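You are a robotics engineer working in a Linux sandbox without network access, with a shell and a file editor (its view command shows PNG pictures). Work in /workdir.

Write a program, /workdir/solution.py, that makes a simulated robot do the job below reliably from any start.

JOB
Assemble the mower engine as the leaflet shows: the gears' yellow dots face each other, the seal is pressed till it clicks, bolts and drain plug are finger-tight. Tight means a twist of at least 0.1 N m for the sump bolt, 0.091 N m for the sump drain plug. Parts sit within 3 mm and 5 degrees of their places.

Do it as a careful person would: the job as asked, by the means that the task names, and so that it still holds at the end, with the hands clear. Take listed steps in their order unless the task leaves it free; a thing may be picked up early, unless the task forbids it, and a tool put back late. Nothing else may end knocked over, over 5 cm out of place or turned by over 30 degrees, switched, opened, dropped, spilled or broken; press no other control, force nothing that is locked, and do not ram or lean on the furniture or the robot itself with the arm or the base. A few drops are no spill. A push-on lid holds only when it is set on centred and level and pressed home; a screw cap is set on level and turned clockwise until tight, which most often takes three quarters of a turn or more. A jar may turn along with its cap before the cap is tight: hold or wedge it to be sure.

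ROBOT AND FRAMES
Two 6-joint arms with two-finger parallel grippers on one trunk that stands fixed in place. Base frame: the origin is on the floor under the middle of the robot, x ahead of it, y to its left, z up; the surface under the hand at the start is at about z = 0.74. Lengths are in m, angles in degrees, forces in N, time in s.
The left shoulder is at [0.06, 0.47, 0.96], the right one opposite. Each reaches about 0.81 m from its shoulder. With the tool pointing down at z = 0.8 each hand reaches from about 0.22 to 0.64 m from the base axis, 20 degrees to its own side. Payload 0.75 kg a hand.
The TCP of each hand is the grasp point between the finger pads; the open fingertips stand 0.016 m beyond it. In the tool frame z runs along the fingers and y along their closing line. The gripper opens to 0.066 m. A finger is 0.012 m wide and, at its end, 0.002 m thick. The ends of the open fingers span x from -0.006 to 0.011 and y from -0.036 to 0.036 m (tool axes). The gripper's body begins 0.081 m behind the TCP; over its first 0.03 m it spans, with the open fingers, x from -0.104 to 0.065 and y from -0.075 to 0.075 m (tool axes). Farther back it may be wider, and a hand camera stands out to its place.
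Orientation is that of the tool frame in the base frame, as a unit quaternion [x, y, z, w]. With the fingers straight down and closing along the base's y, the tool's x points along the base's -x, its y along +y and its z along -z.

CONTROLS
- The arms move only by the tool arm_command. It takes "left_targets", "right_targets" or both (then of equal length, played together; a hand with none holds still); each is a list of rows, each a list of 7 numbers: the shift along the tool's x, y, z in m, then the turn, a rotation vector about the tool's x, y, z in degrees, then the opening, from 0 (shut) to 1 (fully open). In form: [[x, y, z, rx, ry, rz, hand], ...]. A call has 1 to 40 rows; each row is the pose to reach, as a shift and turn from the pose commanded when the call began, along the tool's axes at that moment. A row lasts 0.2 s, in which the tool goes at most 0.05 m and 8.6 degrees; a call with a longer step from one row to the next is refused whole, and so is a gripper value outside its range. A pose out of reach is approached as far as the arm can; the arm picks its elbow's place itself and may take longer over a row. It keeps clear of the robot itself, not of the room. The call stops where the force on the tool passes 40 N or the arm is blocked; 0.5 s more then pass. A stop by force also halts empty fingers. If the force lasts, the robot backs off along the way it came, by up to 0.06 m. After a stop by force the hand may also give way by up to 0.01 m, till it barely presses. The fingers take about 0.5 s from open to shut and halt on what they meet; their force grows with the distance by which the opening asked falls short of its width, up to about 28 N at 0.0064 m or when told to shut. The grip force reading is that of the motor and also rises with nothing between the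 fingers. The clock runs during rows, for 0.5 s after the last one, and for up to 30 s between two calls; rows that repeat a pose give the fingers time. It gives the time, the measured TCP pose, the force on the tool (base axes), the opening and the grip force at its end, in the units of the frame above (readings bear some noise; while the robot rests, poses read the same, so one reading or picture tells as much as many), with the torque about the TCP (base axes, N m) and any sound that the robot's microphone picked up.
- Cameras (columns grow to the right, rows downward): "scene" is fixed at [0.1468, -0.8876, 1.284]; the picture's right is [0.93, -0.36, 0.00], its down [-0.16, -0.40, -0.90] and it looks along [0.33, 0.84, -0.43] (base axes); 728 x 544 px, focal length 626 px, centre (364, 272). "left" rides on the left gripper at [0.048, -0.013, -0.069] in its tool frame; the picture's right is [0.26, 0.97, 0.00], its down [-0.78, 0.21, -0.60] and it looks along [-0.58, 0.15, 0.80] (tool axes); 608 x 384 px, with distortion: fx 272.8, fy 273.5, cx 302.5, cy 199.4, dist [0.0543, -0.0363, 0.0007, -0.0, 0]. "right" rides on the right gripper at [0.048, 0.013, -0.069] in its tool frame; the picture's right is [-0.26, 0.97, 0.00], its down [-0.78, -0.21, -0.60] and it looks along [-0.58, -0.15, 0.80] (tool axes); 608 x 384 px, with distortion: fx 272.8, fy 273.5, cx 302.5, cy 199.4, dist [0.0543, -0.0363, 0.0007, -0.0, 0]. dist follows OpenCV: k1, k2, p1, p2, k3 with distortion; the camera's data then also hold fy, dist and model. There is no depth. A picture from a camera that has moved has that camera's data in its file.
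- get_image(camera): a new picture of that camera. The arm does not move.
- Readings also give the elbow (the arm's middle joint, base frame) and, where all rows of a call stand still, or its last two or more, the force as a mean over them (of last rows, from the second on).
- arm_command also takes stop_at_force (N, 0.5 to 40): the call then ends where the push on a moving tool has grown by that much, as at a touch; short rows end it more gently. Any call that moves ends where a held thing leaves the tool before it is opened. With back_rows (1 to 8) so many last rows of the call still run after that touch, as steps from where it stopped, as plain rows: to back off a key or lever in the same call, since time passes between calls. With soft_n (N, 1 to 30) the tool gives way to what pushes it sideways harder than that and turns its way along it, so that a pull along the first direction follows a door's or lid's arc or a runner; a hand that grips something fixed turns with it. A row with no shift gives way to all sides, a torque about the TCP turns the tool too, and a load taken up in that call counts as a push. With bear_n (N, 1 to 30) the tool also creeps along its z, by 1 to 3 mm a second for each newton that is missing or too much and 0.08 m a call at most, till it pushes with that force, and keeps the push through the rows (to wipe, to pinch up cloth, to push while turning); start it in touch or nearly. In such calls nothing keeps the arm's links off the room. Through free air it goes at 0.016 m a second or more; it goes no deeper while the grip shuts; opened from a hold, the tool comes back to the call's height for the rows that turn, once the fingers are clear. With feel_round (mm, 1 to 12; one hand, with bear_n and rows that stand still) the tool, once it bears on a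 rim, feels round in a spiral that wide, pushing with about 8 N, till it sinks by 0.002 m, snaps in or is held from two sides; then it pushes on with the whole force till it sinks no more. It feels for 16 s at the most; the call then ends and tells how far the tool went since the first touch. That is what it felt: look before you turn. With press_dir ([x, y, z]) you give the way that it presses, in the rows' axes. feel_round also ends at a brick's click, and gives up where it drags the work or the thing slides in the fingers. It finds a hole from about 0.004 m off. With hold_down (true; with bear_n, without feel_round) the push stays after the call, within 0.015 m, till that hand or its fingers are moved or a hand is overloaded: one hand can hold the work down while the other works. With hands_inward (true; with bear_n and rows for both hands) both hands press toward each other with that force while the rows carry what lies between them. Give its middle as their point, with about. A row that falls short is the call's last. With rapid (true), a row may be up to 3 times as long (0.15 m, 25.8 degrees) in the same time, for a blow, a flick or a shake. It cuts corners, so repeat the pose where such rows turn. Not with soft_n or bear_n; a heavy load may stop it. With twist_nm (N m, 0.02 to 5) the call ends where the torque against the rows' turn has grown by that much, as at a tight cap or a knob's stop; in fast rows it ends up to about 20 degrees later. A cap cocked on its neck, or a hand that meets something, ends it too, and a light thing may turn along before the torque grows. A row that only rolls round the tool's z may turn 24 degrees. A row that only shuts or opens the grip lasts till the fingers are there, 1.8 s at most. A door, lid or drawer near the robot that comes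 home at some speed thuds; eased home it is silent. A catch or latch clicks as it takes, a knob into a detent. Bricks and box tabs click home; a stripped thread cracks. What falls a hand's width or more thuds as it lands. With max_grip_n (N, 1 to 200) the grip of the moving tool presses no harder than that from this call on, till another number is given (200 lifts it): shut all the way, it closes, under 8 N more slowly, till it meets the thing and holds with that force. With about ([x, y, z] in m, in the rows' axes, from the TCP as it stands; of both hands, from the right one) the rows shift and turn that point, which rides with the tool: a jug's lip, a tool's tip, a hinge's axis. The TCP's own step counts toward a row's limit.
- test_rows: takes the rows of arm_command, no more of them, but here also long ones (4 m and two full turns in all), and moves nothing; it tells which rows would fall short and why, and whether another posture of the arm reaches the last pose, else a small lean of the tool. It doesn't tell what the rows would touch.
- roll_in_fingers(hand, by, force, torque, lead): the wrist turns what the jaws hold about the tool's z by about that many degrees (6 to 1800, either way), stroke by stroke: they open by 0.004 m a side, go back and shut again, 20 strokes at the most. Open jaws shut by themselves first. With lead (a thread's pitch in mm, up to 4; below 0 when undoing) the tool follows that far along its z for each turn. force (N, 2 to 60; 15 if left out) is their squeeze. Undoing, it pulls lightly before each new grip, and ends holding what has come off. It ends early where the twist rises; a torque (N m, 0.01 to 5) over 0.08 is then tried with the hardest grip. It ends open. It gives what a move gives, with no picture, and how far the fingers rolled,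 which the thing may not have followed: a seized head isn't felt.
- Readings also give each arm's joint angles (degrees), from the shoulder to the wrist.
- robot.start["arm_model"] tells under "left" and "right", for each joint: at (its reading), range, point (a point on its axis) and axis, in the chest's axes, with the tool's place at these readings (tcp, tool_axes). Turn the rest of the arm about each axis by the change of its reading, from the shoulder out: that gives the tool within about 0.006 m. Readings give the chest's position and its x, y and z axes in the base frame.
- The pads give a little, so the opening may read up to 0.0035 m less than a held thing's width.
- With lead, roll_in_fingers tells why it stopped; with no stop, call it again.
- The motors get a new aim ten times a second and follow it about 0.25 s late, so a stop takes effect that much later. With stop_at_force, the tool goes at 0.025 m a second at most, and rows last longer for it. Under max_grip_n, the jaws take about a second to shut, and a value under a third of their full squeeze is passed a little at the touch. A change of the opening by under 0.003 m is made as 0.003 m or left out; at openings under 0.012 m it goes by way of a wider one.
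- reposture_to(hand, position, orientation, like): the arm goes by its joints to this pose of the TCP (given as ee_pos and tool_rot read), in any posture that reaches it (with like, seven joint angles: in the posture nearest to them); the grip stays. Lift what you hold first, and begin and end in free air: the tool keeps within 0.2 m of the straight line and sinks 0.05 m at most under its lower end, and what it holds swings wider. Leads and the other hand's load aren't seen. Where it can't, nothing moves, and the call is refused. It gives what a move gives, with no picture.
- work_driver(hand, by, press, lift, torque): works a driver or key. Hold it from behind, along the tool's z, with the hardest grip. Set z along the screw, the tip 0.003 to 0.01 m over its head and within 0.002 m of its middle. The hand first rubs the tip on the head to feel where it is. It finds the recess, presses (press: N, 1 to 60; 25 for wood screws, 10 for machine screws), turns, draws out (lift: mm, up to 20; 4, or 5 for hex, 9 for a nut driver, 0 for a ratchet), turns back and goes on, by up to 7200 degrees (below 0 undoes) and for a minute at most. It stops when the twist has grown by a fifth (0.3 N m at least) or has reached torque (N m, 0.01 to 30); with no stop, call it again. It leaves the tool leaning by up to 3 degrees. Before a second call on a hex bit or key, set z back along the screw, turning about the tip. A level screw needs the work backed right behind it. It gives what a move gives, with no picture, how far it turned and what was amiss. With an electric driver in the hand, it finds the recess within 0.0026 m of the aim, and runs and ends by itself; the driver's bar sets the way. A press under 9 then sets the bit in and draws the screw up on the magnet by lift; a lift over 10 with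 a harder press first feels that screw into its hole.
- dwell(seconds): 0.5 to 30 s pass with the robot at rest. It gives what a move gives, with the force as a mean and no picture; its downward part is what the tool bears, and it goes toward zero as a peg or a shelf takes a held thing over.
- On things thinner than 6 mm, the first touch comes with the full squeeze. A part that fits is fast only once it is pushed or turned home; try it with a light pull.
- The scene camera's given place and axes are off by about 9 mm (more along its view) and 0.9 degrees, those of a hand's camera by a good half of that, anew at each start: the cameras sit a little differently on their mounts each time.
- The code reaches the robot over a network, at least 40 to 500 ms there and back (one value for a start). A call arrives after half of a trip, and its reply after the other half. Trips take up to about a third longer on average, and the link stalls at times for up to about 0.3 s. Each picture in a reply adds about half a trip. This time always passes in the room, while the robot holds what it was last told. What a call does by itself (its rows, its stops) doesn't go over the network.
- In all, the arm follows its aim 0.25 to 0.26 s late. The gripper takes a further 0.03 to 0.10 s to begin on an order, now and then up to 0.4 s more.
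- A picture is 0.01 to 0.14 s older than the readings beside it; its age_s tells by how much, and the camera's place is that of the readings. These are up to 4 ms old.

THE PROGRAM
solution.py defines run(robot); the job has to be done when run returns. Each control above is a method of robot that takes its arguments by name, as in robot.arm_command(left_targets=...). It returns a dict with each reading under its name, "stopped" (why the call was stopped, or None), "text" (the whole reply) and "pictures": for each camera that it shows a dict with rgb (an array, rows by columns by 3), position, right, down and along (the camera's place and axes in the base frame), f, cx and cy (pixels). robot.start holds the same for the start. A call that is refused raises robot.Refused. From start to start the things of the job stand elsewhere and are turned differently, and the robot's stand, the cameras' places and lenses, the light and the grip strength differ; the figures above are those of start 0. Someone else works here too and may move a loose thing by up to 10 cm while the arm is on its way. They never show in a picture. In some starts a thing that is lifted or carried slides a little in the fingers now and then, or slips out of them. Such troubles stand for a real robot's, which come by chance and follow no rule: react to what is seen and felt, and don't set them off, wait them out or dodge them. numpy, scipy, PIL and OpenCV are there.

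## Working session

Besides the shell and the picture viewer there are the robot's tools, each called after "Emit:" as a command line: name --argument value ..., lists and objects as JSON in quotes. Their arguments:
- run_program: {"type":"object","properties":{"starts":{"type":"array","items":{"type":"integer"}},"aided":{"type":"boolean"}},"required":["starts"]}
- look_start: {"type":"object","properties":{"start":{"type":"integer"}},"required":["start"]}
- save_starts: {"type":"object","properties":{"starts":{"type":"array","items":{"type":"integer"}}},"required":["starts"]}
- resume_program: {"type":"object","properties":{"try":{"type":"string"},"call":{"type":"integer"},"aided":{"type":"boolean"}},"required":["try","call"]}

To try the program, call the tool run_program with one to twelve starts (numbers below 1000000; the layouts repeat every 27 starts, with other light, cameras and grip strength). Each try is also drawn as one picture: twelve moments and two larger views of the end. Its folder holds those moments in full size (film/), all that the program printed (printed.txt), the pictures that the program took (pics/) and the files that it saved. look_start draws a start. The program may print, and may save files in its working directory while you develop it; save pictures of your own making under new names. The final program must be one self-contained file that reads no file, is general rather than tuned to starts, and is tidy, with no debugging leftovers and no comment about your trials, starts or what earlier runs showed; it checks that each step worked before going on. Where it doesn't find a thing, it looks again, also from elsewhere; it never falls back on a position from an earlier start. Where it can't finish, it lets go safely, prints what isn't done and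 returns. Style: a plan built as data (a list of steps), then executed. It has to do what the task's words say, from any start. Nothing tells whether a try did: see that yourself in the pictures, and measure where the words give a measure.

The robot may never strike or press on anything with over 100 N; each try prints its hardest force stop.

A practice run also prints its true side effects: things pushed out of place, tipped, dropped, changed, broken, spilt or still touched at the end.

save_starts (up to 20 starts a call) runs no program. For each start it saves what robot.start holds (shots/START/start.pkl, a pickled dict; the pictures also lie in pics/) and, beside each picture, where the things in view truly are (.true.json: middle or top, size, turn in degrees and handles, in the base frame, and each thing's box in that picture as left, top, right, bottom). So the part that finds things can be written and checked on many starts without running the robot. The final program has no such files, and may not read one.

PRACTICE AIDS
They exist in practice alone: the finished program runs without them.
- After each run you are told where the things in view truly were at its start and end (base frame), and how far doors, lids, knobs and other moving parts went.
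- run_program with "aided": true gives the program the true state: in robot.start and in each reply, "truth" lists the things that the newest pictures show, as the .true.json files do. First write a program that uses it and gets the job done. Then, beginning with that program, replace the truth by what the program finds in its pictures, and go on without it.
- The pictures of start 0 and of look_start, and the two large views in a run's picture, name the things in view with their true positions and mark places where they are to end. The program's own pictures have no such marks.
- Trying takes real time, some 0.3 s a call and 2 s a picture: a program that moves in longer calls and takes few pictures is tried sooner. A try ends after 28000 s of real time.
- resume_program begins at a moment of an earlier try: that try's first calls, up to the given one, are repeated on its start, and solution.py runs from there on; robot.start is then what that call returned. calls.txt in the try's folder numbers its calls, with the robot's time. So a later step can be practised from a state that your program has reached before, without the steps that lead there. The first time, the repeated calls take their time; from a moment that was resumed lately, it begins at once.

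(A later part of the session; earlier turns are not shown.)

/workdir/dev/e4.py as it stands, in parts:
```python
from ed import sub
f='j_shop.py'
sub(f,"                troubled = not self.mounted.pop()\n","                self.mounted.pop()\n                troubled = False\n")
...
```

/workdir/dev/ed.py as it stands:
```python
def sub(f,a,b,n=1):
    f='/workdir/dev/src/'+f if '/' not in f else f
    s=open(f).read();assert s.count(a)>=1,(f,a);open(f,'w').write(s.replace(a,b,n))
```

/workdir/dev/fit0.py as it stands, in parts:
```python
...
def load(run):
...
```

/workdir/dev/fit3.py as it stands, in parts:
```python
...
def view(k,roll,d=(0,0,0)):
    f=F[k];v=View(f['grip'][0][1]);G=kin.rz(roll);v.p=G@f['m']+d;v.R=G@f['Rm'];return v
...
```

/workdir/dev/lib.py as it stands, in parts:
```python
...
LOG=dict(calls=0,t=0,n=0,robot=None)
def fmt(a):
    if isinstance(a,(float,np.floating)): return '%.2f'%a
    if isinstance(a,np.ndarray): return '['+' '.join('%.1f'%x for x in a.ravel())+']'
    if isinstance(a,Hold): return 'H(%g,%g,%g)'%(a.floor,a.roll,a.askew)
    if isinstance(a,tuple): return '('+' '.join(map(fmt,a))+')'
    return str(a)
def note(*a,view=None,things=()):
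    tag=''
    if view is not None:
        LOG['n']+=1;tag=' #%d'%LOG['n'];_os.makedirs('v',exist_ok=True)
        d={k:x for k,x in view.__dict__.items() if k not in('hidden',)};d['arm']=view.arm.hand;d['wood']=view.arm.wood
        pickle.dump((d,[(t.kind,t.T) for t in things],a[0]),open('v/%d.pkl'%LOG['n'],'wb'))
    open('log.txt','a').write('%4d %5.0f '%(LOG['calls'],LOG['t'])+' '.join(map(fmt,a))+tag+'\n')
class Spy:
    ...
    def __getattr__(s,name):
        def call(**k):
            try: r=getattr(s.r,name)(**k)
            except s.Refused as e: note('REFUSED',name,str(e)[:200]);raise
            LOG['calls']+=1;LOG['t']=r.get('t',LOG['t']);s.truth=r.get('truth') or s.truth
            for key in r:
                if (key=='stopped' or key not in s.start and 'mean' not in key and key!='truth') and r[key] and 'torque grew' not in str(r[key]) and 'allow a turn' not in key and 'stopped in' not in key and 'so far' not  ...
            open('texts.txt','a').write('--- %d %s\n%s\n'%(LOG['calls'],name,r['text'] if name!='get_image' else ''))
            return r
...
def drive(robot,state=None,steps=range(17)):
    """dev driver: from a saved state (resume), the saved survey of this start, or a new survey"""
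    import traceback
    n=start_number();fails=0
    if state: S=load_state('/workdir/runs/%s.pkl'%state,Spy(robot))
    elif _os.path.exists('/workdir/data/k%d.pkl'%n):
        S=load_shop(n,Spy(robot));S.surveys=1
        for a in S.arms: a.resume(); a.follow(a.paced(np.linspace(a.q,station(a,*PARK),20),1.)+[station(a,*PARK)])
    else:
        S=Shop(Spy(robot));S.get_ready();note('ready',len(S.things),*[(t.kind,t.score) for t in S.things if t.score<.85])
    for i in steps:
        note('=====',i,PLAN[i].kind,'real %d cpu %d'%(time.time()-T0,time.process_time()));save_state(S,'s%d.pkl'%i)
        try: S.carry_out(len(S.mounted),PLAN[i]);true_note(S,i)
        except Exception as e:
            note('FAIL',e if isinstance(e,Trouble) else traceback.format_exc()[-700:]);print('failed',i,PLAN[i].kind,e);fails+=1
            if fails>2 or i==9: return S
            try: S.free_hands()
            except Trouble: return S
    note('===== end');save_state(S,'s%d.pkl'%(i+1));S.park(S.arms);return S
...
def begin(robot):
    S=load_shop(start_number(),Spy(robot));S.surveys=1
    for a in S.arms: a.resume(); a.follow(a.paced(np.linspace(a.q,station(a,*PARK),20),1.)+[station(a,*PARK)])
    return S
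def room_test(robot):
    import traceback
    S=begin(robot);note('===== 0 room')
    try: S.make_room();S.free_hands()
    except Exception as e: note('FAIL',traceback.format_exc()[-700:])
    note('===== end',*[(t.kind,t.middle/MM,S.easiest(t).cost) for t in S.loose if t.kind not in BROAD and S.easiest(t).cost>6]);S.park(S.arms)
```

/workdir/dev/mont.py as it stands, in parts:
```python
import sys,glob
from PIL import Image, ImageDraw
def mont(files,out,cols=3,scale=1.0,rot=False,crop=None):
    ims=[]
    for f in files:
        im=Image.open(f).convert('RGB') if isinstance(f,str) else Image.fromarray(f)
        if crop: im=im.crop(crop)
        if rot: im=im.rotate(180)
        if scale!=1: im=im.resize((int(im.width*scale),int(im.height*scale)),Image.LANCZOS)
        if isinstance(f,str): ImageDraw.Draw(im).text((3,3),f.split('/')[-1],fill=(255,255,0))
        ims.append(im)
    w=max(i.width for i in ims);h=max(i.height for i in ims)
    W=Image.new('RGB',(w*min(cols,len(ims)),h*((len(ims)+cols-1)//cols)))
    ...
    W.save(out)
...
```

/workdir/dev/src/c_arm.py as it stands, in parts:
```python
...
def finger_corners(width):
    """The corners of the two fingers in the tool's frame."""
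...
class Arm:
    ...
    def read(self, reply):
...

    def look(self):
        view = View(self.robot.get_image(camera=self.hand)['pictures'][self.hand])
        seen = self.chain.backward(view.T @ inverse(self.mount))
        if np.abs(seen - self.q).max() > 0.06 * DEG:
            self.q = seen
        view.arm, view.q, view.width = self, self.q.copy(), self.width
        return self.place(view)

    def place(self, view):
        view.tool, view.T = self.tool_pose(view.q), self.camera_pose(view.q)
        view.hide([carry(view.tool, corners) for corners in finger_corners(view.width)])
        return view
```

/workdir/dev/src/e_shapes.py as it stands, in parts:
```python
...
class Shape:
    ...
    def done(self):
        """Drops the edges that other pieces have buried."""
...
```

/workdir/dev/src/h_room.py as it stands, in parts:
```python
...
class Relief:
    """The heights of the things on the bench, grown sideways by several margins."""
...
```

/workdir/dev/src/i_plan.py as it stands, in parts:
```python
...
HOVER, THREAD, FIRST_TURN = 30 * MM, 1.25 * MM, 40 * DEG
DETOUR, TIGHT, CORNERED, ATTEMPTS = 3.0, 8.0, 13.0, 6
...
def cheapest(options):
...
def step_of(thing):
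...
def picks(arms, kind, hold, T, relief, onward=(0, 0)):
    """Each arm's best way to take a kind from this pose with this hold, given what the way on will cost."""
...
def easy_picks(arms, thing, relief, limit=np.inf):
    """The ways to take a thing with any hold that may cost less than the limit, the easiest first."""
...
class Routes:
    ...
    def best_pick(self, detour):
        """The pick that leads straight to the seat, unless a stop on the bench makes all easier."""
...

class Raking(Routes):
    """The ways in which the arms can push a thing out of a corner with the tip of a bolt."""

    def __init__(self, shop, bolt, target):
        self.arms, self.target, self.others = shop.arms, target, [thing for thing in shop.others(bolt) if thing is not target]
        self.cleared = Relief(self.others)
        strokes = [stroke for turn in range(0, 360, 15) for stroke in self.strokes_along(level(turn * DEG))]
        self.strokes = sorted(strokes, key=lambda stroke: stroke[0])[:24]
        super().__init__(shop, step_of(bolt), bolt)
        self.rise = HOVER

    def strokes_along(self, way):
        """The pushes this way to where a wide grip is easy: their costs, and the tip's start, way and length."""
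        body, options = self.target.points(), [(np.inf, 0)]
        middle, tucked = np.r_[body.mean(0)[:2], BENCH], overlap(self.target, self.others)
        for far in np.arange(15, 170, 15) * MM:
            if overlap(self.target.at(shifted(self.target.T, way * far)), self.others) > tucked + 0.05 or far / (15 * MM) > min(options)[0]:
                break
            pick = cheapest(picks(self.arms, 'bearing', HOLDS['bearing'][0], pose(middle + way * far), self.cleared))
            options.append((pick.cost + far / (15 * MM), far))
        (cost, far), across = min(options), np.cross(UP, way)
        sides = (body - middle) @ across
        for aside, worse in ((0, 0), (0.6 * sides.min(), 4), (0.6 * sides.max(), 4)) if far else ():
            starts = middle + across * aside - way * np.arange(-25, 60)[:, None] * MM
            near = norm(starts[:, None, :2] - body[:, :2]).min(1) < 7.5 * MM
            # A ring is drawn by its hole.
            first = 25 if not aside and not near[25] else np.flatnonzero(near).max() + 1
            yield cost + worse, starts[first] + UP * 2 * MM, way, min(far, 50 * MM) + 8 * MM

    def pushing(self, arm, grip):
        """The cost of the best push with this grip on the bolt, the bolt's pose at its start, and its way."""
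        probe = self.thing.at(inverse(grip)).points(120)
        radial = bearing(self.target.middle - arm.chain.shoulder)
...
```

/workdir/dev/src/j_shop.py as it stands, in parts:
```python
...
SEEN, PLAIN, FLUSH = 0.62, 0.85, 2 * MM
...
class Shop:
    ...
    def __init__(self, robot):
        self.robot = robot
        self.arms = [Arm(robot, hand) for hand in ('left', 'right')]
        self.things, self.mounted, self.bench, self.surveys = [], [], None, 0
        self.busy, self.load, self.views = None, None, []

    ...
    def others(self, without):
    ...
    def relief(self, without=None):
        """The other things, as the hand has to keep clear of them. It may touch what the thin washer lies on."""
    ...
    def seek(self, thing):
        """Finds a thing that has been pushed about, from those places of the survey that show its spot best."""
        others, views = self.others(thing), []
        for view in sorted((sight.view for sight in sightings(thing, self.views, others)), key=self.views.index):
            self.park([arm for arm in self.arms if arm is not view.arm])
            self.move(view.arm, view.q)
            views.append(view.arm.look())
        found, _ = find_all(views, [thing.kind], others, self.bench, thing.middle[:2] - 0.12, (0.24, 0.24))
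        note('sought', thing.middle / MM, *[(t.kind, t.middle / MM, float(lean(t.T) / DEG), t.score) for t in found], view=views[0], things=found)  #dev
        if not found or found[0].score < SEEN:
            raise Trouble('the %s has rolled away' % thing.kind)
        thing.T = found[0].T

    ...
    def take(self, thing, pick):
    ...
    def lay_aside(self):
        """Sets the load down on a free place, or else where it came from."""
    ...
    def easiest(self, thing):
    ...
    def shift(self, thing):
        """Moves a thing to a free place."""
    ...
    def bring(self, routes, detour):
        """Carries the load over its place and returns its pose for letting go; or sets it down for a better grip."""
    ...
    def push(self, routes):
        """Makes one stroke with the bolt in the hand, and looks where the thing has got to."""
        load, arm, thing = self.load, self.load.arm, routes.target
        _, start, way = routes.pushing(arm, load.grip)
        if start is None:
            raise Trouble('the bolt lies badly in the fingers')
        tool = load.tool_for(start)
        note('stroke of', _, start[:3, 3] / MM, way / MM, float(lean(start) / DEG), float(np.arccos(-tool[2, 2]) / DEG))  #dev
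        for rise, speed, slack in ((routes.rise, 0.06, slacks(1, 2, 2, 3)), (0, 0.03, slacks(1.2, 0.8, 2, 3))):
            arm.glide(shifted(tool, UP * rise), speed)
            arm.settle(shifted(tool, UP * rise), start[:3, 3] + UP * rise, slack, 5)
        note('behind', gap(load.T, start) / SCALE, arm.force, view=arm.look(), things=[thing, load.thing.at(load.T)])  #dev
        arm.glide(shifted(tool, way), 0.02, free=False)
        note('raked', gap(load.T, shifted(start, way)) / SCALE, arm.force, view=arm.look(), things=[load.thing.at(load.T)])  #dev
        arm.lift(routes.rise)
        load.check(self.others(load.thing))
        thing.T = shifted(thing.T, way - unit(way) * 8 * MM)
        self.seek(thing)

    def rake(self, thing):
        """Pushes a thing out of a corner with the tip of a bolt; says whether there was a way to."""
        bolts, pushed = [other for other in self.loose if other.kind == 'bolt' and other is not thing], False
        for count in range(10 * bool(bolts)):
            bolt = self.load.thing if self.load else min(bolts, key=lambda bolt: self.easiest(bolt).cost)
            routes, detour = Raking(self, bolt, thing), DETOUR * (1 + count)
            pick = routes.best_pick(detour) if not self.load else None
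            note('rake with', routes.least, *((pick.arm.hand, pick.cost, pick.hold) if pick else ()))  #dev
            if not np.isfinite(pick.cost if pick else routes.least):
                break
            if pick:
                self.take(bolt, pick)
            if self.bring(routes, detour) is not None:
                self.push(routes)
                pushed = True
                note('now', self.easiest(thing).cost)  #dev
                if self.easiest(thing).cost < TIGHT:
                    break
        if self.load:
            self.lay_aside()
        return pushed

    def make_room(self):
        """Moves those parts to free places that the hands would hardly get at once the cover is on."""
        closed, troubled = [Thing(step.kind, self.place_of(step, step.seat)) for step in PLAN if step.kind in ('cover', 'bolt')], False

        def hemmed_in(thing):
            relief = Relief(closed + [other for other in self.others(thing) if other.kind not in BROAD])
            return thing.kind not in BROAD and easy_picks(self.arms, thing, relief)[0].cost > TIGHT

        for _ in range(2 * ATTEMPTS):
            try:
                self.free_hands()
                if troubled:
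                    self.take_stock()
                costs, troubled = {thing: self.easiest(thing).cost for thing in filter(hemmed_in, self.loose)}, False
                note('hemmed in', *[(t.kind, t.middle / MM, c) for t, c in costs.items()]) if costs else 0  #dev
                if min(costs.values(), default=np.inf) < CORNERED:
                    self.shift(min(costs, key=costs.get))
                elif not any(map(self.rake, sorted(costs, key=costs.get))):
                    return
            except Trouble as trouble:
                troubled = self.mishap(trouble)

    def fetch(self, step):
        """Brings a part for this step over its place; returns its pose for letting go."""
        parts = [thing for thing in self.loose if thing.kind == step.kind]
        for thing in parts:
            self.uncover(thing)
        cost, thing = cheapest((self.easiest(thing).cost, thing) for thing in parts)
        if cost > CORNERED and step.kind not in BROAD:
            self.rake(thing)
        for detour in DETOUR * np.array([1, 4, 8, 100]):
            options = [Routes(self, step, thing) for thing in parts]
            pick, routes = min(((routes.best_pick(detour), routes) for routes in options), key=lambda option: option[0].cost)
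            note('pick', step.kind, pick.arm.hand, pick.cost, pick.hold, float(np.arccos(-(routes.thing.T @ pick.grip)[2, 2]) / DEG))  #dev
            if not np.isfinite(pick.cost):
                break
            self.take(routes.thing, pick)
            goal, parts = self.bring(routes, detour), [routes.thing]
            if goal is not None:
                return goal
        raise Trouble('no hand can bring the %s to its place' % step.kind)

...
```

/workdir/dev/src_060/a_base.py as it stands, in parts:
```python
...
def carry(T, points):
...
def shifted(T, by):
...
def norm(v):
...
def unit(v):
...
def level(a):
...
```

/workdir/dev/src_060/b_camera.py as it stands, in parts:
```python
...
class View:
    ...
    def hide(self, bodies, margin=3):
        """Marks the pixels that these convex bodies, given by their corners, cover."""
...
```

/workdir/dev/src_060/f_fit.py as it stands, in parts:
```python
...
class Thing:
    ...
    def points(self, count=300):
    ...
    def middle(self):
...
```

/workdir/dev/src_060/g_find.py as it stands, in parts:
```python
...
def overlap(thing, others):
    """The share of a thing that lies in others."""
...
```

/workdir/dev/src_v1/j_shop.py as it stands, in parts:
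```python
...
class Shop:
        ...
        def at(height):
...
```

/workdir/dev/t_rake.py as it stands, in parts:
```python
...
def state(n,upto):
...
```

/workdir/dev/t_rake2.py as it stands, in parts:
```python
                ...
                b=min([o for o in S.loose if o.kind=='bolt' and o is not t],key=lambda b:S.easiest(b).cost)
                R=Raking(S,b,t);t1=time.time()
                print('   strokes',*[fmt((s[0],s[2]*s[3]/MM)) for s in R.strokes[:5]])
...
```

```bash
cd /workdir/dev; for n in 28 37 47 48 44; do echo "## $n"; grep -v "haul\|bear \|stock\|measure\|shut\|at grip" ../runs/062_start$n/log.txt | cut -c1-170; done; echo; grep -v "haul\|bear \|stock\|measure\|shut\|at grip" ../runs/062_start14/log.txt | cut -c1-170 | head -40
```

```text
## 28
   4     9 ===== 0 room
   4     9 hemmed in (bolt [562.4 60.9 746.3] 11.09) (bolt [593.3 125.8 746.5] inf)
   7    20 recognise bolt [0.8 1.6 0.0 0.0 0.0 -2.1] 0.00 #1
  28    38 TROUBLE the left hand does not get down to the bolt
 100   177 found (dowel [665.5 -211.3 749.9] 0.00 0.76)
 100   177 hemmed in (bolt [565.9 59.1 746.5] 11.49) (bolt [593.1 125.9 746.8] 14.97)
 102   200 recognise bolt [-1.3 -1.7 -0.1 0.2 0.4 0.3] 1.10 #2
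 111   207 recognise bolt [0.3 -0.3 -0.6 0.2 0.5 -0.9] 1.02 #3
 118   218 down [-1.5 -1.1 -0.8 -0.1 0.1 0.0]
 122   223 recognise bolt [-0.4 0.6 -0.2 -0.1 -0.3 0.5] 1.05 #6
 122   223 hemmed in (bolt [593.1 125.9 746.8] 14.97)
 122   223 rake with 13.14 right 13.56 H(40.3,0,0)
 124   234 recognise bolt [1.6 1.4 0.0 -0.0 -0.1 -0.5] 1.19 #7
 128   238 recognise bolt [-0.3 0.1 -0.1 0.3 0.7 0.2] 1.20 #8
 136   250 down [-0.1 -0.8 -0.1 -0.3 0.0 0.2]
 140   255 recognise bolt [1.4 0.5 -0.0 1.1 -0.9 -0.1] 1.24 #11
 140   255 rake with 13.14 left 10.43 H(40.3,0,0)
 144   273 recognise bolt [1.2 0.1 0.0 -0.7 0.6 0.2] 1.16 #12
 154   282 recognise bolt [-0.3 -0.0 0.2 -0.1 0.1 -0.1] 1.28 #13
 157   285 slid? 0.98 1.22 [0.9 -0.6 -0.2 1.2 -0.4 0.2]
 159   294 stroke of 9.79 [577.3 127.3 740.8] [26.5 45.9 0.0] 33.84 26.00
 167   302 behind [-0.5 0.9 -0.6 0.2 -0.3 0.1] [-1.3 -0.1 2.2] #16
 169   306 raked [1.0 3.8 -0.1 0.3 0.2 0.1] [8.4 -6.2 -0.5] #17
 185   339 sought [615.6 164.9 746.8] (bolt [616.1 135.4 746.0] 82.60 0.93) #19
 185   339 now inf
 185   339 rake with 11.67
 189   354 stroke of 8.27 [616.9 104.8 739.8] [0.0 23.0 0.0] 17.79 42.00
 196   360 behind [-0.4 0.6 -1.1 0.5 0.6 0.2] [3.3 -1.9 1.1] #21
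 198   363 raked [-0.8 0.8 -0.2 0.2 0.1 -0.1] [6.8 -4.6 -2.5] #22
 214   395 sought [616.1 150.4 746.0] (bolt [613.9 136.8 746.3] 82.59 0.95) #24
 214   395 now 12.06
 214   395 rake with 11.58
 218   410 stroke of 8.31 [616.7 108.8 739.8] [0.0 23.0 0.0] 17.76 42.00
 225   417 behind [-0.4 -0.9 -0.4 0.1 -0.0 0.4] [-0.9 0.3 -0.6] #26
 227   419 raked [1.6 -0.3 -0.5 0.3 -0.1 0.0] [7.0 -5.4 -2.5] #27
 243   451 sought [613.9 151.8 746.3] (bolt [609.0 138.7 745.8] 81.49 0.93) #29
 243   451 now 13.85
 243   451 rake with 11.11
 247   467 stroke of 6.63 [601.3 110.0 740.3] [6.0 22.2 0.0] 25.70 34.00
 250   470 behind [0.5 -0.4 -0.2 -0.2 -0.2 0.2] [-1.6 0.4 2.9] #31
 252   472 raked [-0.0 2.5 -0.3 0.1 -0.1 -0.0] [7.8 -5.8 -1.8] #32
 268   505 sought [612.9 153.2 745.8] (bolt [614.2 158.4 745.8] 81.57 1.03) #34
 268   505 now 10.41
 268   505 rake with 10.59
 272   522 stroke of 6.44 [623.9 189.0 743.0] [-6.0 -22.2 0.0] 61.62 2.00
 275   525 behind [0.6 -0.2 0.1 0.2 -0.1 0.1] [0.6 -1.0 1.8] #36
 277   528 raked [-1.7 -2.0 0.6 0.1 -0.2 -0.1] [-8.8 5.2 2.1] #37
 293   565 sought [610.3 143.9 745.8] (bolt [611.0 144.1 746.1] 81.22 0.96) #39
 293   565 now 12.58
 293   565 rake with 10.97
 297   580 stroke of 6.44 [601.8 117.8 740.3] [6.0 22.2 0.0] 25.65 34.00
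 302   585 behind [0.2 -0.4 -0.7 -0.2 0.0 -0.3] [0.0 -1.3 -2.0] #41
 304   588 raked [0.7 1.1 -0.6 -0.2 -0.1 -0.2] [8.7 -5.4 -2.9] #42
 320   620 sought [614.9 158.6 746.1] (bolt [615.6 165.9 746.0] 82.15 0.94) #44
 320   620 now 11.17
 320   620 rake with 9.81
 324   637 stroke of 5.33 [624.1 195.8 743.0] [-6.0 -22.2 0.0] 61.86 2.00
 330   643 behind [-0.9 -0.1 -0.1 0.0 -0.1 -0.1] [-0.8 0.7 -0.8] #46
 332   645 raked [-2.8 -3.1 -2.6 0.1 0.3 -0.1] [-4.2 2.1 0.5] #47
 349   682 sought [611.7 151.4 746.0] (bolt [612.1 151.8 746.2] 81.76 0.93) #49
 349   682 now 8.91
 349   682 rake with 10.05
 353   696 stroke of 6.19 [602.8 125.5 740.3] [6.0 22.2 0.0] 25.79 34.00
 359   702 behind [-0.7 -0.6 -0.2 -0.0 -0.2 -0.2] [-0.6 0.3 0.1] #51
 361   704 raked [0.1 1.9 -0.1 0.0 -0.2 -0.2] [8.1 -5.3 -2.8] #52
 377   736 sought [615.9 166.3 746.2] (bolt [616.3 172.4 746.1] 81.66 0.99) #54
 377   736 now 6.00
 383   751 down [-1.2 -1.6 -0.4 -0.1 0.1 -0.1]
 386   756 ===== end (bolt [511.3 208.9 746.5] 7.35) (bolt [616.3 172.4 746.1] 6.00)
## 37
   4     9 ===== 0 room
   4     9 hemmed in (bearing [577.1 -33.7 745.8] inf)
   4     9 rake with 10.88 right 9.14 H(40.3,0,0)
   7    20 recognise bolt [-0.0 0.2 0.0 -0.7 0.4 -0.4] 1.08 #1
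  12    25 recognise bolt [-0.2 -0.3 0.1 -1.2 0.7 0.1] 1.08 #2
  17    33 stroke of 6.79 [576.5 -33.5 739.6] [11.5 -19.9 0.0] 18.46 42.00
  25    40 behind [-0.4 -0.8 -1.1 -0.3 0.5 0.4] [4.7 4.3 2.2] #5
  27    42 raked [5.0 -5.6 -1.3 -0.2 -0.2 -0.5] [1.1 1.1 -1.7] #6
  45    79 sought [584.6 -46.7 745.8] (bearing [583.2 -45.5 745.9] 0.00 1.02) #8
  45    79 now 2.90
  49    88 down [1.3 0.2 -0.5 0.2 -0.5 -0.0]
  52    92 ===== end (camshaft [711.4 -293.8 777.9] 6.20) (bolt [641.0 -46.6 746.8] 6.33)
## 47
   4     8 ===== 0 room
   4     8 hemmed in (dowel [567.2 209.7 750.2] inf)
   4     8 rake with 8.05 left 7.25 H(40.3,0,0)
   7    21 recognise bolt [-0.6 -0.2 0.2 -3.7 2.4 -0.5] 1.19 #1
  13    26 recognise bolt [-0.2 0.1 0.3 -1.5 1.0 -0.1] 1.16 #2
  20    37 stroke of 4.77 [565.5 222.9 741.7] [-0.0 -23.0 0.0] 58.30 26.00
  26    43 behind [0.1 -0.7 -0.4 -0.2 0.3 -0.4] [4.3 -1.1 -1.2] #6
  28    46 raked [-0.3 -0.4 -0.3 -0.4 -0.1 0.0] [-6.1 3.9 1.0] #7
  44    80 sought [567.2 194.7 750.2] (dowel [560.8 195.4 750.0] 0.00 0.89) #9
  44    80 now inf
  44    80 rake with 8.65
  48    96 stroke of 6.61 [565.9 207.7 741.7] [-11.5 -19.9 0.0] 58.24 26.00
  59   106 behind [-0.5 0.6 -0.8 -0.6 0.7 -0.6] [5.2 -3.0 1.7] #11
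  61   108 raked [-3.7 -2.3 -2.0 0.3 0.2 -0.7] [1.8 0.8 4.5] #12
  77   147 sought [553.3 182.5 750.0] (dowel [553.6 182.1 750.1] 0.00 0.89) #14
  77   147 now inf
  77   147 rake with 7.16
  85   170 stroke of 2.70 [558.6 194.2 742.2] [-11.5 -19.9 0.0] 61.02 18.00
  89   174 behind [-0.4 -0.3 -0.6 -0.1 -0.0 0.2] [1.1 0.3 1.9] #18
  91   177 raked [0.1 -0.8 -0.3 -0.4 0.2 0.3] [4.6 -3.2 -1.7] #19
 107   210 sought [546.1 169.1 750.1] (dowel [544.8 167.7 750.1] 0.00 1.07) #21
 107   210 now 1.09
 113   225 down [-0.1 2.0 -0.8 0.3 -0.3 -0.4]
 116   230 ===== end
## 48
   4    10 ===== 0 room
   4    10 hemmed in (bolt [579.6 18.9 746.2] 16.65)
   4    10 rake with inf left inf H(40.3,0,0)
   4    10 ===== end (camshaft [609.4 -69.1 778.3] 6.61) (bolt [579.6 18.9 746.2] 16.65)
## 44
   4     9 ===== 0 room
   4     9 hemmed in (seal [597.2 2.1 744.0] inf) (bolt [622.9 68.4 746.3] inf)
   4     9 rake with 14.90 right 14.39 H(40.3,0,0)
   7    22 recognise bolt [-0.3 0.1 0.2 3.1 -3.0 -0.9] 1.23 #1
  13    27 recognise bolt [-0.1 -0.4 0.1 -0.5 0.5 0.0] 1.23 #2
  18    38 stroke of 12.38 [596.9 1.8 739.2] [19.0 -32.9 0.0] 11.08 50.00
  24    44 behind [0.7 0.2 -1.0 0.2 -0.2 -0.2] [3.8 2.8 -0.7] #5
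  26    47 raked [2.2 -3.2 -0.8 0.1 0.3 -0.5] [7.6 6.3 -2.9] #6
  44    86 sought [612.2 -23.9 744.0] (seal [610.0 -23.6 744.1] 0.00 0.83) #8
  44    86 now 4.91
  46    93 slid? 0.69 1.15 [-4.4 0.1 9.9 0.3 -12.8 0.0]
  48    97 down [-0.6 0.1 -0.2 0.2 0.3 0.1]
  51   102 hemmed in (bolt [622.9 68.4 746.3] inf)
  51   102 rake with 31.78 right 31.14 H(40.3,0,0)
  53   108 recognise bolt [-1.0 -0.5 -0.0 -1.6 -1.0 0.7] 1.08 #10
  63   117 recognise bolt [-0.4 0.3 -0.2 0.0 0.0 -0.5] 1.15 #11
  70   128 down [-1.1 -0.8 0.1 -0.2 0.1 -0.0]
  74   133 recognise bolt [0.2 -0.8 -0.1 -0.0 0.8 1.3] 1.19 #14
  74   133 rake with 31.78 left 27.89 H(40.3,0,0)
  78   147 recognise bolt [-0.1 0.2 0.0 -0.0 0.5 -0.2] 1.26 #15
  83   152 recognise bolt [-0.3 0.1 -0.1 -0.0 0.8 0.1] 1.23 #16
  86   156 slid? 0.99 1.19 [2.9 -0.3 -2.1 -0.1 8.4 -0.4]
  88   158 slid? 1.03 1.25 [3.3 -0.5 -3.4 -0.1 8.1 -0.6]
  90   164 stroke of 29.36 [636.5 92.7 740.0] [-14.5 -25.1 0.0] 43.06 34.00
  96   170 behind [-0.8 0.3 -0.7 0.6 -0.1 -0.2] [10.7 -4.8 0.7] #20
  98   173 raked [-3.1 -5.3 -0.3 -0.1 0.2 -0.3] [2.0 0.5 2.6] #21
 114   208 sought [612.4 50.3 746.3] (bolt [608.7 51.8 745.9] 83.57 0.81) #23
 114   208 now inf
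 114   208 rake with inf
 120   225 down [0.7 -0.5 0.2 0.1 -0.2 0.0]
 123   230 hemmed in (bolt [608.7 51.8 745.9] inf)
 123   230 rake with inf left inf H(40.3,0,0)
 123   230 ===== end (bolt [608.7 51.8 745.9] inf)

   4     9 ===== 0 room
   4     9 hemmed in (governor gear [613.8 117.2 749.5] inf)
   4     9 rake with 12.78 right 12.93 H(40.3,0,0)
   7    20 recognise bolt [-0.8 0.0 -0.0 -1.5 0.3 0.7] 1.22 #1
  15    29 recognise bolt [0.0 -0.1 0.0 1.1 -0.2 -0.8] 1.24 #2
  25    42 down [1.0 0.8 0.3 0.2 -0.1 -0.1]
  29    47 recognise bolt [0.1 1.7 -0.0 -2.5 2.3 0.5] 1.25 #6
  29    47 rake with 12.78 left 9.71 H(40.3,0,0)
  33    64 recognise bolt [0.2 -0.2 0.0 3.6 -3.3 -1.2] 1.20 #7
  37    69 recognise bolt [-0.4 -0.2 0.2 -0.3 0.3 -0.1] 1.23 #8
  40    72 slid? 0.87 1.05 [1.5 0.4 -0.3 -0.4 0.3 0.1]
  42    75 slid? 0.90 1.12 [1.4 0.8 -1.0 -2.5 -1.4 -0.1]
  44    83 stroke of 8.55 [605.4 88.5 740.1] [6.0 22.2 0.0] 27.62 34.00
  48    88 behind [0.4 -0.3 0.4 0.3 0.2 -0.0] [5.2 -3.3 0.0] #12
  50    91 raked [0.6 3.3 0.4 0.1 -0.0 0.0] [6.6 -5.0 -3.2] #13
  66   125 sought [617.7 131.6 749.5] (governor gear [603.6 132.3 749.4] 0.00 0.75) #15
  66   125 now inf
  66   125 rake with 12.41
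  70   143 stroke of 8.01 [574.2 125.5 741.1] [22.2 6.0 0.0] 39.38 26.00
  76   150 behind [-0.1 -0.6 -0.3 0.1 0.2 -0.2] [-2.5 2.2 -0.1] #17
  78   152 raked [1.8 0.6 0.0 0.2 -0.2 -0.3] [-7.2 4.9 1.4] #18
  96   190 sought [618.1 136.2 749.4] (governor gear [619.2 139.2 749.5] 0.00 0.73) #21
  96   190 now inf
  96   190 rake with 11.77
 104   213 stroke of 7.32 [603.2 113.7 740.0] [11.5 19.9 0.0] 26.25 34.00
 111   221 behind [0.1 0.7 0.5 0.6 0.3 0.6] [3.8 -2.6 -2.0] #25
 113   223 raked [2.5 2.1 0.9 0.1 -0.2 0.1] [-4.7 3.2 0.3] #26
 129   260 sought [626.7 152.2 749.5] (governor gear [626.0 153.4 749.6] 0.00 0.82) #28
 129   260 now inf
 129   260 rake with 11.79
 133   278 stroke of 7.31 [640.1 180.0 740.0] [-11.5 -19.9 0.0] 26.72 34.00
 143   288 behind [-1.4 -0.1 -0.6 0.3 0.1 -0.7] [5.2 -2.6 -1.4] #30
 145   291 raked [-1.4 -1.4 0.3 -0.2 0.4 -0.1] [7.8 -4.9 -3.4] #31
 161   326 sought [618.5 140.4 749.6] (governor gear [617.2 140.5 749.6] 0.00 0.82) #33
 161   326 now inf
 161   326 rake with 12.16
 165   344 stroke of 8.01 [631.6 166.7 740.0] [-11.5 -19.9 0.0] 26.34 34.00
 173   354 behind [0.3 -0.3 -0.7 0.1 -0.1 -0.3] [2.7 -1.5 -1.6] #35
 175   357 raked [-5.8 -9.7 0.8 -0.3 0.4 -0.3] [1.0 2.1 3.5] #36
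 191   392 sought [609.7 127.5 749.6] (governor gear [612.4 133.4 749.6] 0.00 0.79) #38
```

```bash
cd /workdir/dev
python - <<'X'
s=open('lib.py').read()
s=s.replace("""        def call(**k):
            try: r=""","""        def call(**k):
            if LOG['calls']>LOG.get('cap',2300): note('CAPPED');raise SystemError('capped')
            try: r=""")
s=s.replace("S=begin(robot);note('===== 0 room')","S=begin(robot);note('===== 0 room');LOG['cap']=420")
s=s.replace("""except Exception as e: note('FAIL',traceback.format_exc()[-700:])
    note('===== end',*""","""except Exception as e: note('FAIL',traceback.format_exc()[-700:]);return
    note('===== end',*""")
s=s.replace("if fails>2 or i==9: return S","if fails>2 or i==9 or isinstance(e,SystemError): return S")
open('lib.py','w').write(s)
X
grep "at grip\|TROUBLE" ../runs/062_start28/log.txt | head -3;  grep "sought\|TROUBLE\|found\|now\|STOP" ../runs/062_start14/log.txt | cut -c1-150 | sed -n 10,60p; export OMP_NUM_THREADS=1; python show.py 062_start44 20 21 23 -w 60
```

```text
  28    38 at grip [-0.9 1.4 -5.8 1.3 1.5 0.2]
  28    38 TROUBLE the left hand does not get down to the bolt
 110   207 at grip [0.1 -0.5 -0.0 -0.5 0.3 -0.3]
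 191   392 now inf
 227   464 sought [619.9 146.4 749.6] (governor gear [613.8 139.3 749.5] 0.00 0.81) #45
 227   464 now inf
 257   532 sought [626.8 146.8 749.5] (governor gear [628.0 148.4 749.5] 0.00 0.82) #52
 257   532 now inf
 286   596 sought [635.5 161.4 749.5] (governor gear [635.9 162.5 749.6] 0.00 0.82) #58
 286   596 now inf
 317   660 sought [625.3 151.8 749.6] (governor gear [625.4 154.0 749.4] 0.00 0.83) #65
 317   660 now inf
 363   757 sought [617.9 141.1 749.4] (governor gear [616.3 141.2 749.4] 0.00 0.80) #75
 363   757 now inf
 394   824 sought [626.9 151.8 749.4] (governor gear [634.9 160.3 749.5] 0.00 0.60) #81
 394   824 TROUBLE the governor gear has rolled away
 478  1001 found (timing gear [382.4 -58.7 746.9] 0.00 0.98) (bolt [512.9 483.8 747.2] 81.89 0.74)
 524  1096 sought [617.9 143.4 749.3] (governor gear [616.9 143.4 749.5] 0.00 0.83) #94
 524  1096 now inf
 553  1161 sought [627.5 154.0 749.5] (governor gear [628.6 160.8 749.5] 0.00 0.82) #99
 553  1161 now inf
 586  1229 sought [624.7 146.3 749.5] (governor gear [621.6 146.2 749.6] 0.00 0.81) #106
 586  1229 now inf
 616  1293 sought [611.0 135.6 749.6] (governor gear [612.2 135.0 749.5] 0.00 0.69) #113
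 616  1293 now inf
 645  1356 sought [622.8 145.6 749.5] (governor gear [623.1 150.1 749.5] 0.00 0.85) #118
 645  1356 now inf
 675  1419 sought [615.6 137.2 749.5] (governor gear [617.5 140.8 749.4] 0.00 0.80) #123
 675  1419 now inf
 706  1486 sought [625.0 153.8 749.4] (governor gear [626.7 156.8 749.6] 0.00 0.80) #130
 706  1486 now inf
 737  1549 sought [619.2 143.8 749.6] (governor gear [618.8 144.1 749.5] 0.00 0.82) #135
 737  1549 now inf
 764  1612 sought [629.4 154.7 749.5] (governor gear [630.0 159.9 749.5] 0.00 0.84) #140
 764  1612 now inf
 794  1676 sought [626.1 145.4 749.5] (governor gear [622.4 146.0 749.4] 0.00 0.83) #146
 794  1676 now inf
 839  1778 sought [614.9 133.0 749.4] (governor gear [624.6 139.6 749.5] 0.00 0.59) #156
 839  1778 TROUBLE the governor gear has rolled away
 921  1949 found
 933  1973 STOPPED stopped in row 8 (left hand): the held thing left the tool; the commanded pose is now the measured one
 933  1973 TROUBLE the left arm was stopped on its way
1007  2122 found (bolt [508.5 494.1 746.7] 80.92 0.90)
1048  2210 sought [601.4 126.2 749.4] (governor gear [601.7 125.6 749.6] 0.00 0.83) #171
1048  2210 now inf
1074  2274 sought [612.4 136.2 749.6] (governor gear [623.4 146.7 749.5] 0.00 0.58) #176
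1074  2274 TROUBLE the governor gear has rolled away
1156  2453 found
1193  2530 sought [625.5 148.5 749.4] (governor gear [627.0 150.5 749.6] 0.00 0.78) #187
1193  2530 now inf
1226  2598 sought [634.5 163.4 749.6] (governor gear [635.0 164.8 749.6] 0.00 0.78) #192
1226  2598 now inf
1251  2656 sought [627.5 151.8 749.6] (governor gear [626.7 151.3 749.6] 0.00 0.77) #197
1251  2656 now inf
```

View /workdir/v/a.png

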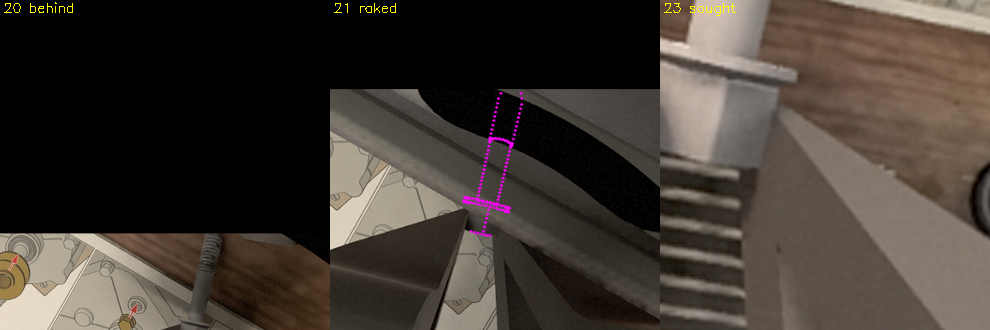

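```bash
cd /workdir/dev; sed -n 26,46p src/b_camera.py; export OMP_NUM_THREADS=1; python - <<'X'
from t_rake import *
S=state(28,8);t=min(S.loose,key=lambda t:norm(t.middle[:2]-(.593,.126)));R=S.relief(t)
for d in (0,30,45,60,90,120):
    u=t.at(shifted(t.T,[0,d*MM,0]));t0=time.time();c=easy_picks(S.arms,u,R)[0];t1=time.time()
    c1=cheapest(picks(S.arms,'bolt',HOLDS['bolt'][0],u.T,R));t2=time.time()
    c2=cheapest(picks(S.arms,'bolt',HOLDS['bolt'][2],u.T,R));t3=time.time()
    print(d,'%.1f'%c.cost,fmt(c.hold),'%.2fs'%(t1-t0),'%.1f %.2fs'%(c1.cost,t2-t1),'%.1f %.2fs'%(c2.cost,t3-t2))
t0=time.time();S.relief(t);print(time.time()-t0)
X
```

```text
        return np.stack([x * k + 2 * p1 * x * y + p2 * (r2 + 2 * x * x),
                         y * k + 2 * p2 * x * y + p1 * (r2 + 2 * y * y)], -1) * self.focal + self.centre

    def hide(self, bodies, margin=3):
        """Marks the pixels that these convex bodies, given by their corners, cover."""
        self.hidden = np.zeros(self.rgb.shape[:2], np.uint8)
        for corners in bodies:
            between = corners[:, None, None] + (corners[None] - corners[:, None])[:, :, None] * np.linspace(0, 1, 7)[:, None]
            ahead = between[(between - self.eye) @ self.T[:3, 2] > 0.01]
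            cv2.fillConvexPoly(self.hidden, cv2.convexHull(np.round(self.project(ahead)).astype(np.int32)), 1)
        self.hidden = cv2.dilate(self.hidden, np.ones((2 * margin + 1,) * 2, np.uint8))

    def sees(self, uv, margin=2):
        """Which pixels lie in the picture and clear of the fingers."""
        rows, cols = self.rgb.shape[:2]
        u, v = uv[..., 0], uv[..., 1]
        inside = (u > margin) & (v > margin) & (u < cols - 1 - margin) & (v < rows - 1 - margin)
        if self.hidden is not None:
            inside &= self.hidden[np.clip(v + 0.5, 0, rows - 1).astype(int), np.clip(u + 0.5, 0, cols - 1).astype(int)] == 0
        return inside

0 inf H(40.3,0,0) 0.52s inf 0.01s inf 0.00s
30 16.6 H(13,0,-50) 0.22s inf 0.01s inf 0.00s
45 5.4 H(40.3,0,0) 0.15s 5.4 0.01s 11.3 0.00s
60 1.7 H(40.3,0,0) 0.01s 1.7 0.01s 3.6 0.00s
90 0.6 H(40.3,0,0) 0.01s 0.6 0.01s 1.8 0.00s
120 0.5 H(40.3,0,0) 0.01s 0.5 0.01s 1.6 0.01s
0.12336945533752441
```

```bash
cd /workdir/dev; python - <<'X'
from ed import sub
s=open('src/i_plan.py').read()
a=s.index("class Raking");b=s.index("        for aside, worse in")
s=s[:a]+'''class Raking(Routes):
    """The ways in which the arms can push a thing out of a corner with the tip of a bolt."""

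    def __init__(self, shop, bolt, target, last):
        self.arms, self.target, self.others = shop.arms, target, [thing for thing in shop.others(bolt) if thing is not target]
        self.cleared = Relief(self.others)
        strokes = [stroke for turn in range(0, 360, 15) for stroke in self.strokes_along(level(turn * DEG), last)]
        self.strokes = sorted(strokes, key=lambda stroke: stroke[0])[:24]
        super().__init__(shop, step_of(bolt), bolt)
        self.rise = HOVER

    def strokes_along(self, way, last):
        """The pushes this way, well into where the target is easy to take: their costs, and the tip's start, way and length."""
        body, kind, options, before = self.target.points(), self.target.kind, [(np.inf, 0)], np.inf
        middle, tucked = np.r_[body.mean(0)[:2], BENCH], overlap(self.target, self.others)
        for far in np.arange(15, 200, 15) * MM:
            there = self.target.at(shifted(self.target.T, way * far))
            if overlap(there, self.others) > tucked + 0.05 or far / (20 * MM) > min(options)[0]:
                break
            cost = min(pick.cost for hold in HOLDS[kind][:3] for pick in picks(self.arms, kind, hold, there.T, self.cleared))
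            options.append((max(cost, before) + far / (20 * MM) + 4 * max(-way @ last, 0), far))
            before = cost
        (cost, far), across = min(options), np.cross(UP, way)
        sides = (body - middle) @ across
'''+s[b:]
open('src/i_plan.py','w').write(s)
sub('j_shop.py','''        """Makes one stroke with the bolt in the hand, and looks where the thing has got to."""''','''        """Makes one stroke with the bolt in the hand, and looks where the thing has got to; returns the stroke's way."""''')
sub('j_shop.py','''        self.seek(thing)

''','''        self.seek(thing)
        return unit(way)

''')
s=open('src/j_shop.py').read()
a=s.index("    def rake(self, thing):");b=s.index("    def make_room(self):")
s=s[:a]+'''    def rake(self, thing):
        """Pushes a thing out of a corner with the tip of a bolt; says whether there was a way to."""
        bolts, last = [other for other in self.loose if other.kind == 'bolt' and other is not thing], np.zeros(3)
        for detour in DETOUR * np.arange(1, 9):
            if not bolts or not self.strokes or self.easiest(thing).cost < TIGHT:
                break
            bolt = self.load.thing if self.load else min(bolts, key=lambda bolt: self.easiest(bolt).cost)
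            routes, self.strokes = Raking(self, bolt, thing, last), self.strokes - 1
            pick = None if self.load else routes.best_pick(detour)
            note('rake with', routes.least, 'now', self.easiest(thing).cost, *((pick.arm.hand, pick.cost, pick.hold) if pick else ()))  #dev
            if not np.isfinite(pick.cost if pick else routes.least):
                break
            if pick:
                self.take(bolt, pick)
            if self.bring(routes, detour) is not None:
                last = self.push(routes)
        if self.load:
            self.lay_aside()
        return last.any()

    def dislodge(self, thing):
        """Rakes at a thing, or else clears one of its neighbours away; says whether either could be done."""
        if self.rake(thing):
            return True
        for other in self.loose:
            if other.kind not in BROAD and 0 < norm(other.middle - thing.middle) < 0.12 and self.easiest(other).cost < CORNERED:
                self.shift(other)
                return True
        return False

'''+s[b:]
s=s.replace("elif not any(map(self.rake, sorted(costs, key=costs.get))):","elif not any(map(self.dislodge, sorted(costs, key=costs.get))):")
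s=s.replace("""        if cost > CORNERED and step.kind not in BROAD:
            self.rake(thing)
""","""        if cost > CORNERED and step.kind not in BROAD:
            self.dislodge(thing)
""")
s=s.replace("self.busy, self.load, self.views = None, None, []","self.busy, self.load, self.views, self.strokes = None, None, [], 24")
s=s.replace("""            views.append(view.arm.look())
        found""","""            carried = [self.load.thing.at(self.load.T).points(20)] if self.load else []
            views.append(view.arm.look(carried))
        found""")
s=s.replace("if not found or found[0].score < SEEN:","if not found:")
open('src/j_shop.py','w').write(s)
sub('c_arm.py','def look(self):','def look(self, carried=()):')
sub('c_arm.py','''        return self.place(view)

    def place(self, view):''','''        return self.place(view, carried)

    def place(self, view, carried=()):''')
sub('c_arm.py','view.hide([carry(view.tool, corners) for corners in finger_corners(view.width)])','view.hide([*carried, *(carry(view.tool, corners) for corners in finger_corners(view.width))])')
for f in ('t_rake2.py','t_rake3.py'):
    s=open(f).read().replace("Raking(S,b,t)","Raking(S,b,t,np.zeros(3))");open(f,'w').write(s)
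X
export OMP_NUM_THREADS=1; (python t_rake2.py 28:8 42:8 19:8 > /tmp/a.txt 2>&1 & python t_rake2.py 44:8 47:6 14:2 37:5 > /tmp/b.txt 2>&1; wait); cat /tmp/a.txt /tmp/b.txt
```

```text
L1 bolt [562.4 60.9 746.3] now 11.4 later 18.8
L1 bolt [593.3 125.8 746.5] now inf later inf
   strokes (4.86 [15.0 56.0 0.0]) (5.32 [0.0 58.0 0.0]) (5.33 [-15.0 56.0 0.0]) (8.86 [15.0 56.0 0.0]) (8.86 [15.0 56.0 0.0])
   least 12.5 pick right 18.78 H(19,0,0) t 3 1 ['[15.2 10.1 10.8 7.5 9.5 8.4]', '[]']
L15 seal [576.9 77.6 743.9] now inf later inf
   strokes (8.83 [-0.0 -58.0 0.0]) (9.54 [-15.0 -56.0 0.0]) (12.83 [-0.0 -58.0 0.0]) (12.83 [-0.0 -58.0 0.0]) (13.54 [-15.0 -56.0 0.0])
   least 22.5 pick right 24.90 H(40.3,0,0) t 2 1 ['[26.9 19.5 17.5 18.1]', '[30.1 19.7]']
L15 bolt [639.6 85.0 746.1] now inf later inf
   strokes (7.94 [-15.0 56.0 0.0]) (9.78 [0.0 58.0 0.0]) (11.94 [-15.0 56.0 0.0]) (11.94 [-15.0 56.0 0.0]) (13.78 [0.0 58.0 0.0])
   least 19.5 pick right 23.73 H(40.3,0,0) t 3 1 ['[28.4 20.9 25.2 14.5 16.9 17.8]', '[]']
L15 bolt [614.0 3.5 747.7] now 20.2 later 20.2
   strokes (8.35 [-56.0 -15.0 0.0]) (10.37 [-0.0 -58.0 0.0]) (11.01 [15.0 -56.0 0.0]) (11.03 [-50.2 -29.0 0.0]) (11.40 [-15.0 -56.0 0.0])
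   least 21.0 pick right 24.76 H(40.3,0,0) t 4 0 ['[25.3 16.0 16.1 18.2]', '[21.9 18.3 18.1 16.5 17.1 18.0]']
   push 18.0 [595.5 19.0 739.3] [15.0 -56.0 0.0] bolt lean 10 tool slant 50
L19 bolt [614.1 -27.2 745.9] now 15.3 later 15.5
   strokes (8.30 [-26.5 -45.9 0.0]) (8.36 [-13.7 -51.2 0.0]) (8.36 [-37.5 -37.5 0.0]) (8.72 [-0.0 -53.0 0.0]) (9.27 [9.8 -36.7 0.0])
   least 17.7 pick right 19.39 H(40.3,0,0) t 3 1 ['[]', '[16.0 14.4 13.9 12.7 13.8 16.9]']
   push 20.8 [598.6 -2.1 740.8] [12.7 -21.9 0.0] bolt lean 35 tool slant 50
L17 seal [597.2 2.1 744.0] now inf later inf
   strokes (6.10 [-0.0 -58.0 0.0]) (6.23 [-15.0 -56.0 0.0]) (6.52 [13.7 -51.2 0.0]) (7.36 [26.5 -45.9 0.0]) (8.57 [-29.0 -50.2 0.0])
   least 14.9 pick right 14.40 H(40.3,0,0) t 3 0 ['[26.7]', '[16.1 12.4 11.3 9.9 10.8 12.2]']
   push 12.2 [596.7 1.6 739.7] [-0.0 -58.0 0.0] bolt lean 18 tool slant 42
L17 bolt [622.9 68.4 746.3] now inf later inf
   strokes (14.48 [15.0 -56.0 0.0]) (18.48 [15.0 -56.0 0.0]) (18.48 [15.0 -56.0 0.0]) (22.17 [29.0 50.2 0.0]) (26.17 [29.0 50.2 0.0])
   least 45.3 pick left 45.44 H(40.3,0,0) t 2 0 ['[40.3 41.1]', '[]']
   push 43.0 [620.4 87.8 739.5] [7.5 -28.0 0.0] bolt lean 45 tool slant 50
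L20 dowel [567.2 209.7 750.2] now inf later inf
   strokes (2.64 [45.9 26.5 0.0]) (2.89 [37.5 -37.5 0.0]) (3.15 [45.9 -26.5 0.0]) (3.29 [51.2 13.7 0.0]) (3.64 [41.0 41.0 0.0])
   least 9.9 pick left 9.27 H(40.3,0,0) t 5 1 ['[5.1 5.2 5.8 5.0 4.9 5.3]', '[]']
   push 6.7 [565.6 196.8 741.1] [0.0 58.0 0.0] bolt lean 56 tool slant 26
L14 governor gear [613.8 117.2 749.5] now inf later inf
   strokes
   least inf pick left inf H(40.3,0,0) t 1 0 ['[]', '[]']
L10 bearing [577.1 -33.7 745.8] now inf later inf
   strokes (4.26 [-0.0 -53.0 0.0]) (4.34 [19.0 -32.9 0.0]) (4.34 [13.7 -51.2 0.0]) (4.63 [26.9 -26.9 0.0]) (4.89 [-13.7 -51.2 0.0])
   least 11.3 pick right 9.68 H(40.3,0,0) t 3 0 ['[20.1]', '[8.8 8.2 7.6 6.3 6.8 7.3]']
   push 7.3 [576.5 -33.4 739.8] [19.0 -32.9 0.0] bolt lean 18 tool slant 42
```

```bash
cd /workdir/dev; export OMP_NUM_THREADS=1; python t_map.py 14:2 19:8 48:8 0:8; python - <<'X'
from t_rake import *
for n,i,k,p in ((14,2,'governor gear',(.614,.117)),):
    S=state(n,i);t=min([t for t in S.loose if t.kind==k],key=lambda t:norm(t.middle[:2]-p));O=S.others(t);R=Relief(O)
    print(n,k,'overlap now',overlap(t,O))
    for turn in (45,60,75,90,105,-60,-75,-90,-105):
        w=level(turn*DEG)
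        print(turn,' '.join('%.2f/%.0f'%(overlap(t.at(shifted(t.T,w*f*MM)),O),cheapest(picks(S.arms,k,HOLDS[k][0],shifted(t.T,w*f*MM),R)).cost) for f in range(15,200,15)))
X
```

```text
14 governor gear overlap now 0.0
45 0.00/inf 0.00/inf 0.02/inf 0.21/inf 0.49/inf 0.67/inf 0.87/inf 0.87/inf 0.87/inf 0.87/inf 0.87/inf 0.87/inf 0.87/inf
60 0.00/8 0.00/inf 0.00/inf 0.01/inf 0.08/inf 0.33/inf 0.49/inf 0.62/inf 0.77/inf 0.87/inf 0.87/inf 0.87/inf 0.87/inf
75 0.00/10 0.00/inf 0.01/inf 0.00/inf 0.00/inf 0.00/inf 0.00/inf 0.02/10 0.05/4 0.14/3 0.26/inf 0.38/7 0.36/1
90 0.00/inf 0.05/inf 0.15/inf 0.25/inf 0.28/inf 0.27/inf 0.20/inf 0.06/3 0.00/2 0.00/1 0.00/0 0.00/0 0.00/0
105 0.00/inf 0.09/inf 0.34/inf 0.58/inf 0.76/inf 0.85/inf 0.81/inf 0.56/inf 0.23/1 0.00/1 0.00/0 0.00/0 0.00/0
-60 0.00/inf 0.00/inf 0.00/inf 0.01/inf 0.05/inf 0.24/inf 0.44/inf 0.58/inf 0.71/inf 0.86/inf 0.87/inf 0.87/inf 0.87/inf
-75 0.00/inf 0.00/inf 0.00/inf 0.00/inf 0.00/7 0.00/inf 0.00/inf 0.01/inf 0.02/inf 0.07/inf 0.14/inf 0.25/inf 0.35/inf
-90 0.00/inf 0.00/inf 0.00/inf 0.00/inf 0.00/11 0.00/inf 0.00/inf 0.00/inf 0.00/inf 0.00/inf 0.01/inf 0.13/11 0.21/inf
-105 0.00/inf 0.00/inf 0.00/inf 0.00/inf 0.00/inf 0.00/inf 0.00/inf 0.02/inf 0.12/inf 0.22/inf 0.30/inf 0.41/inf 0.46/inf
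```

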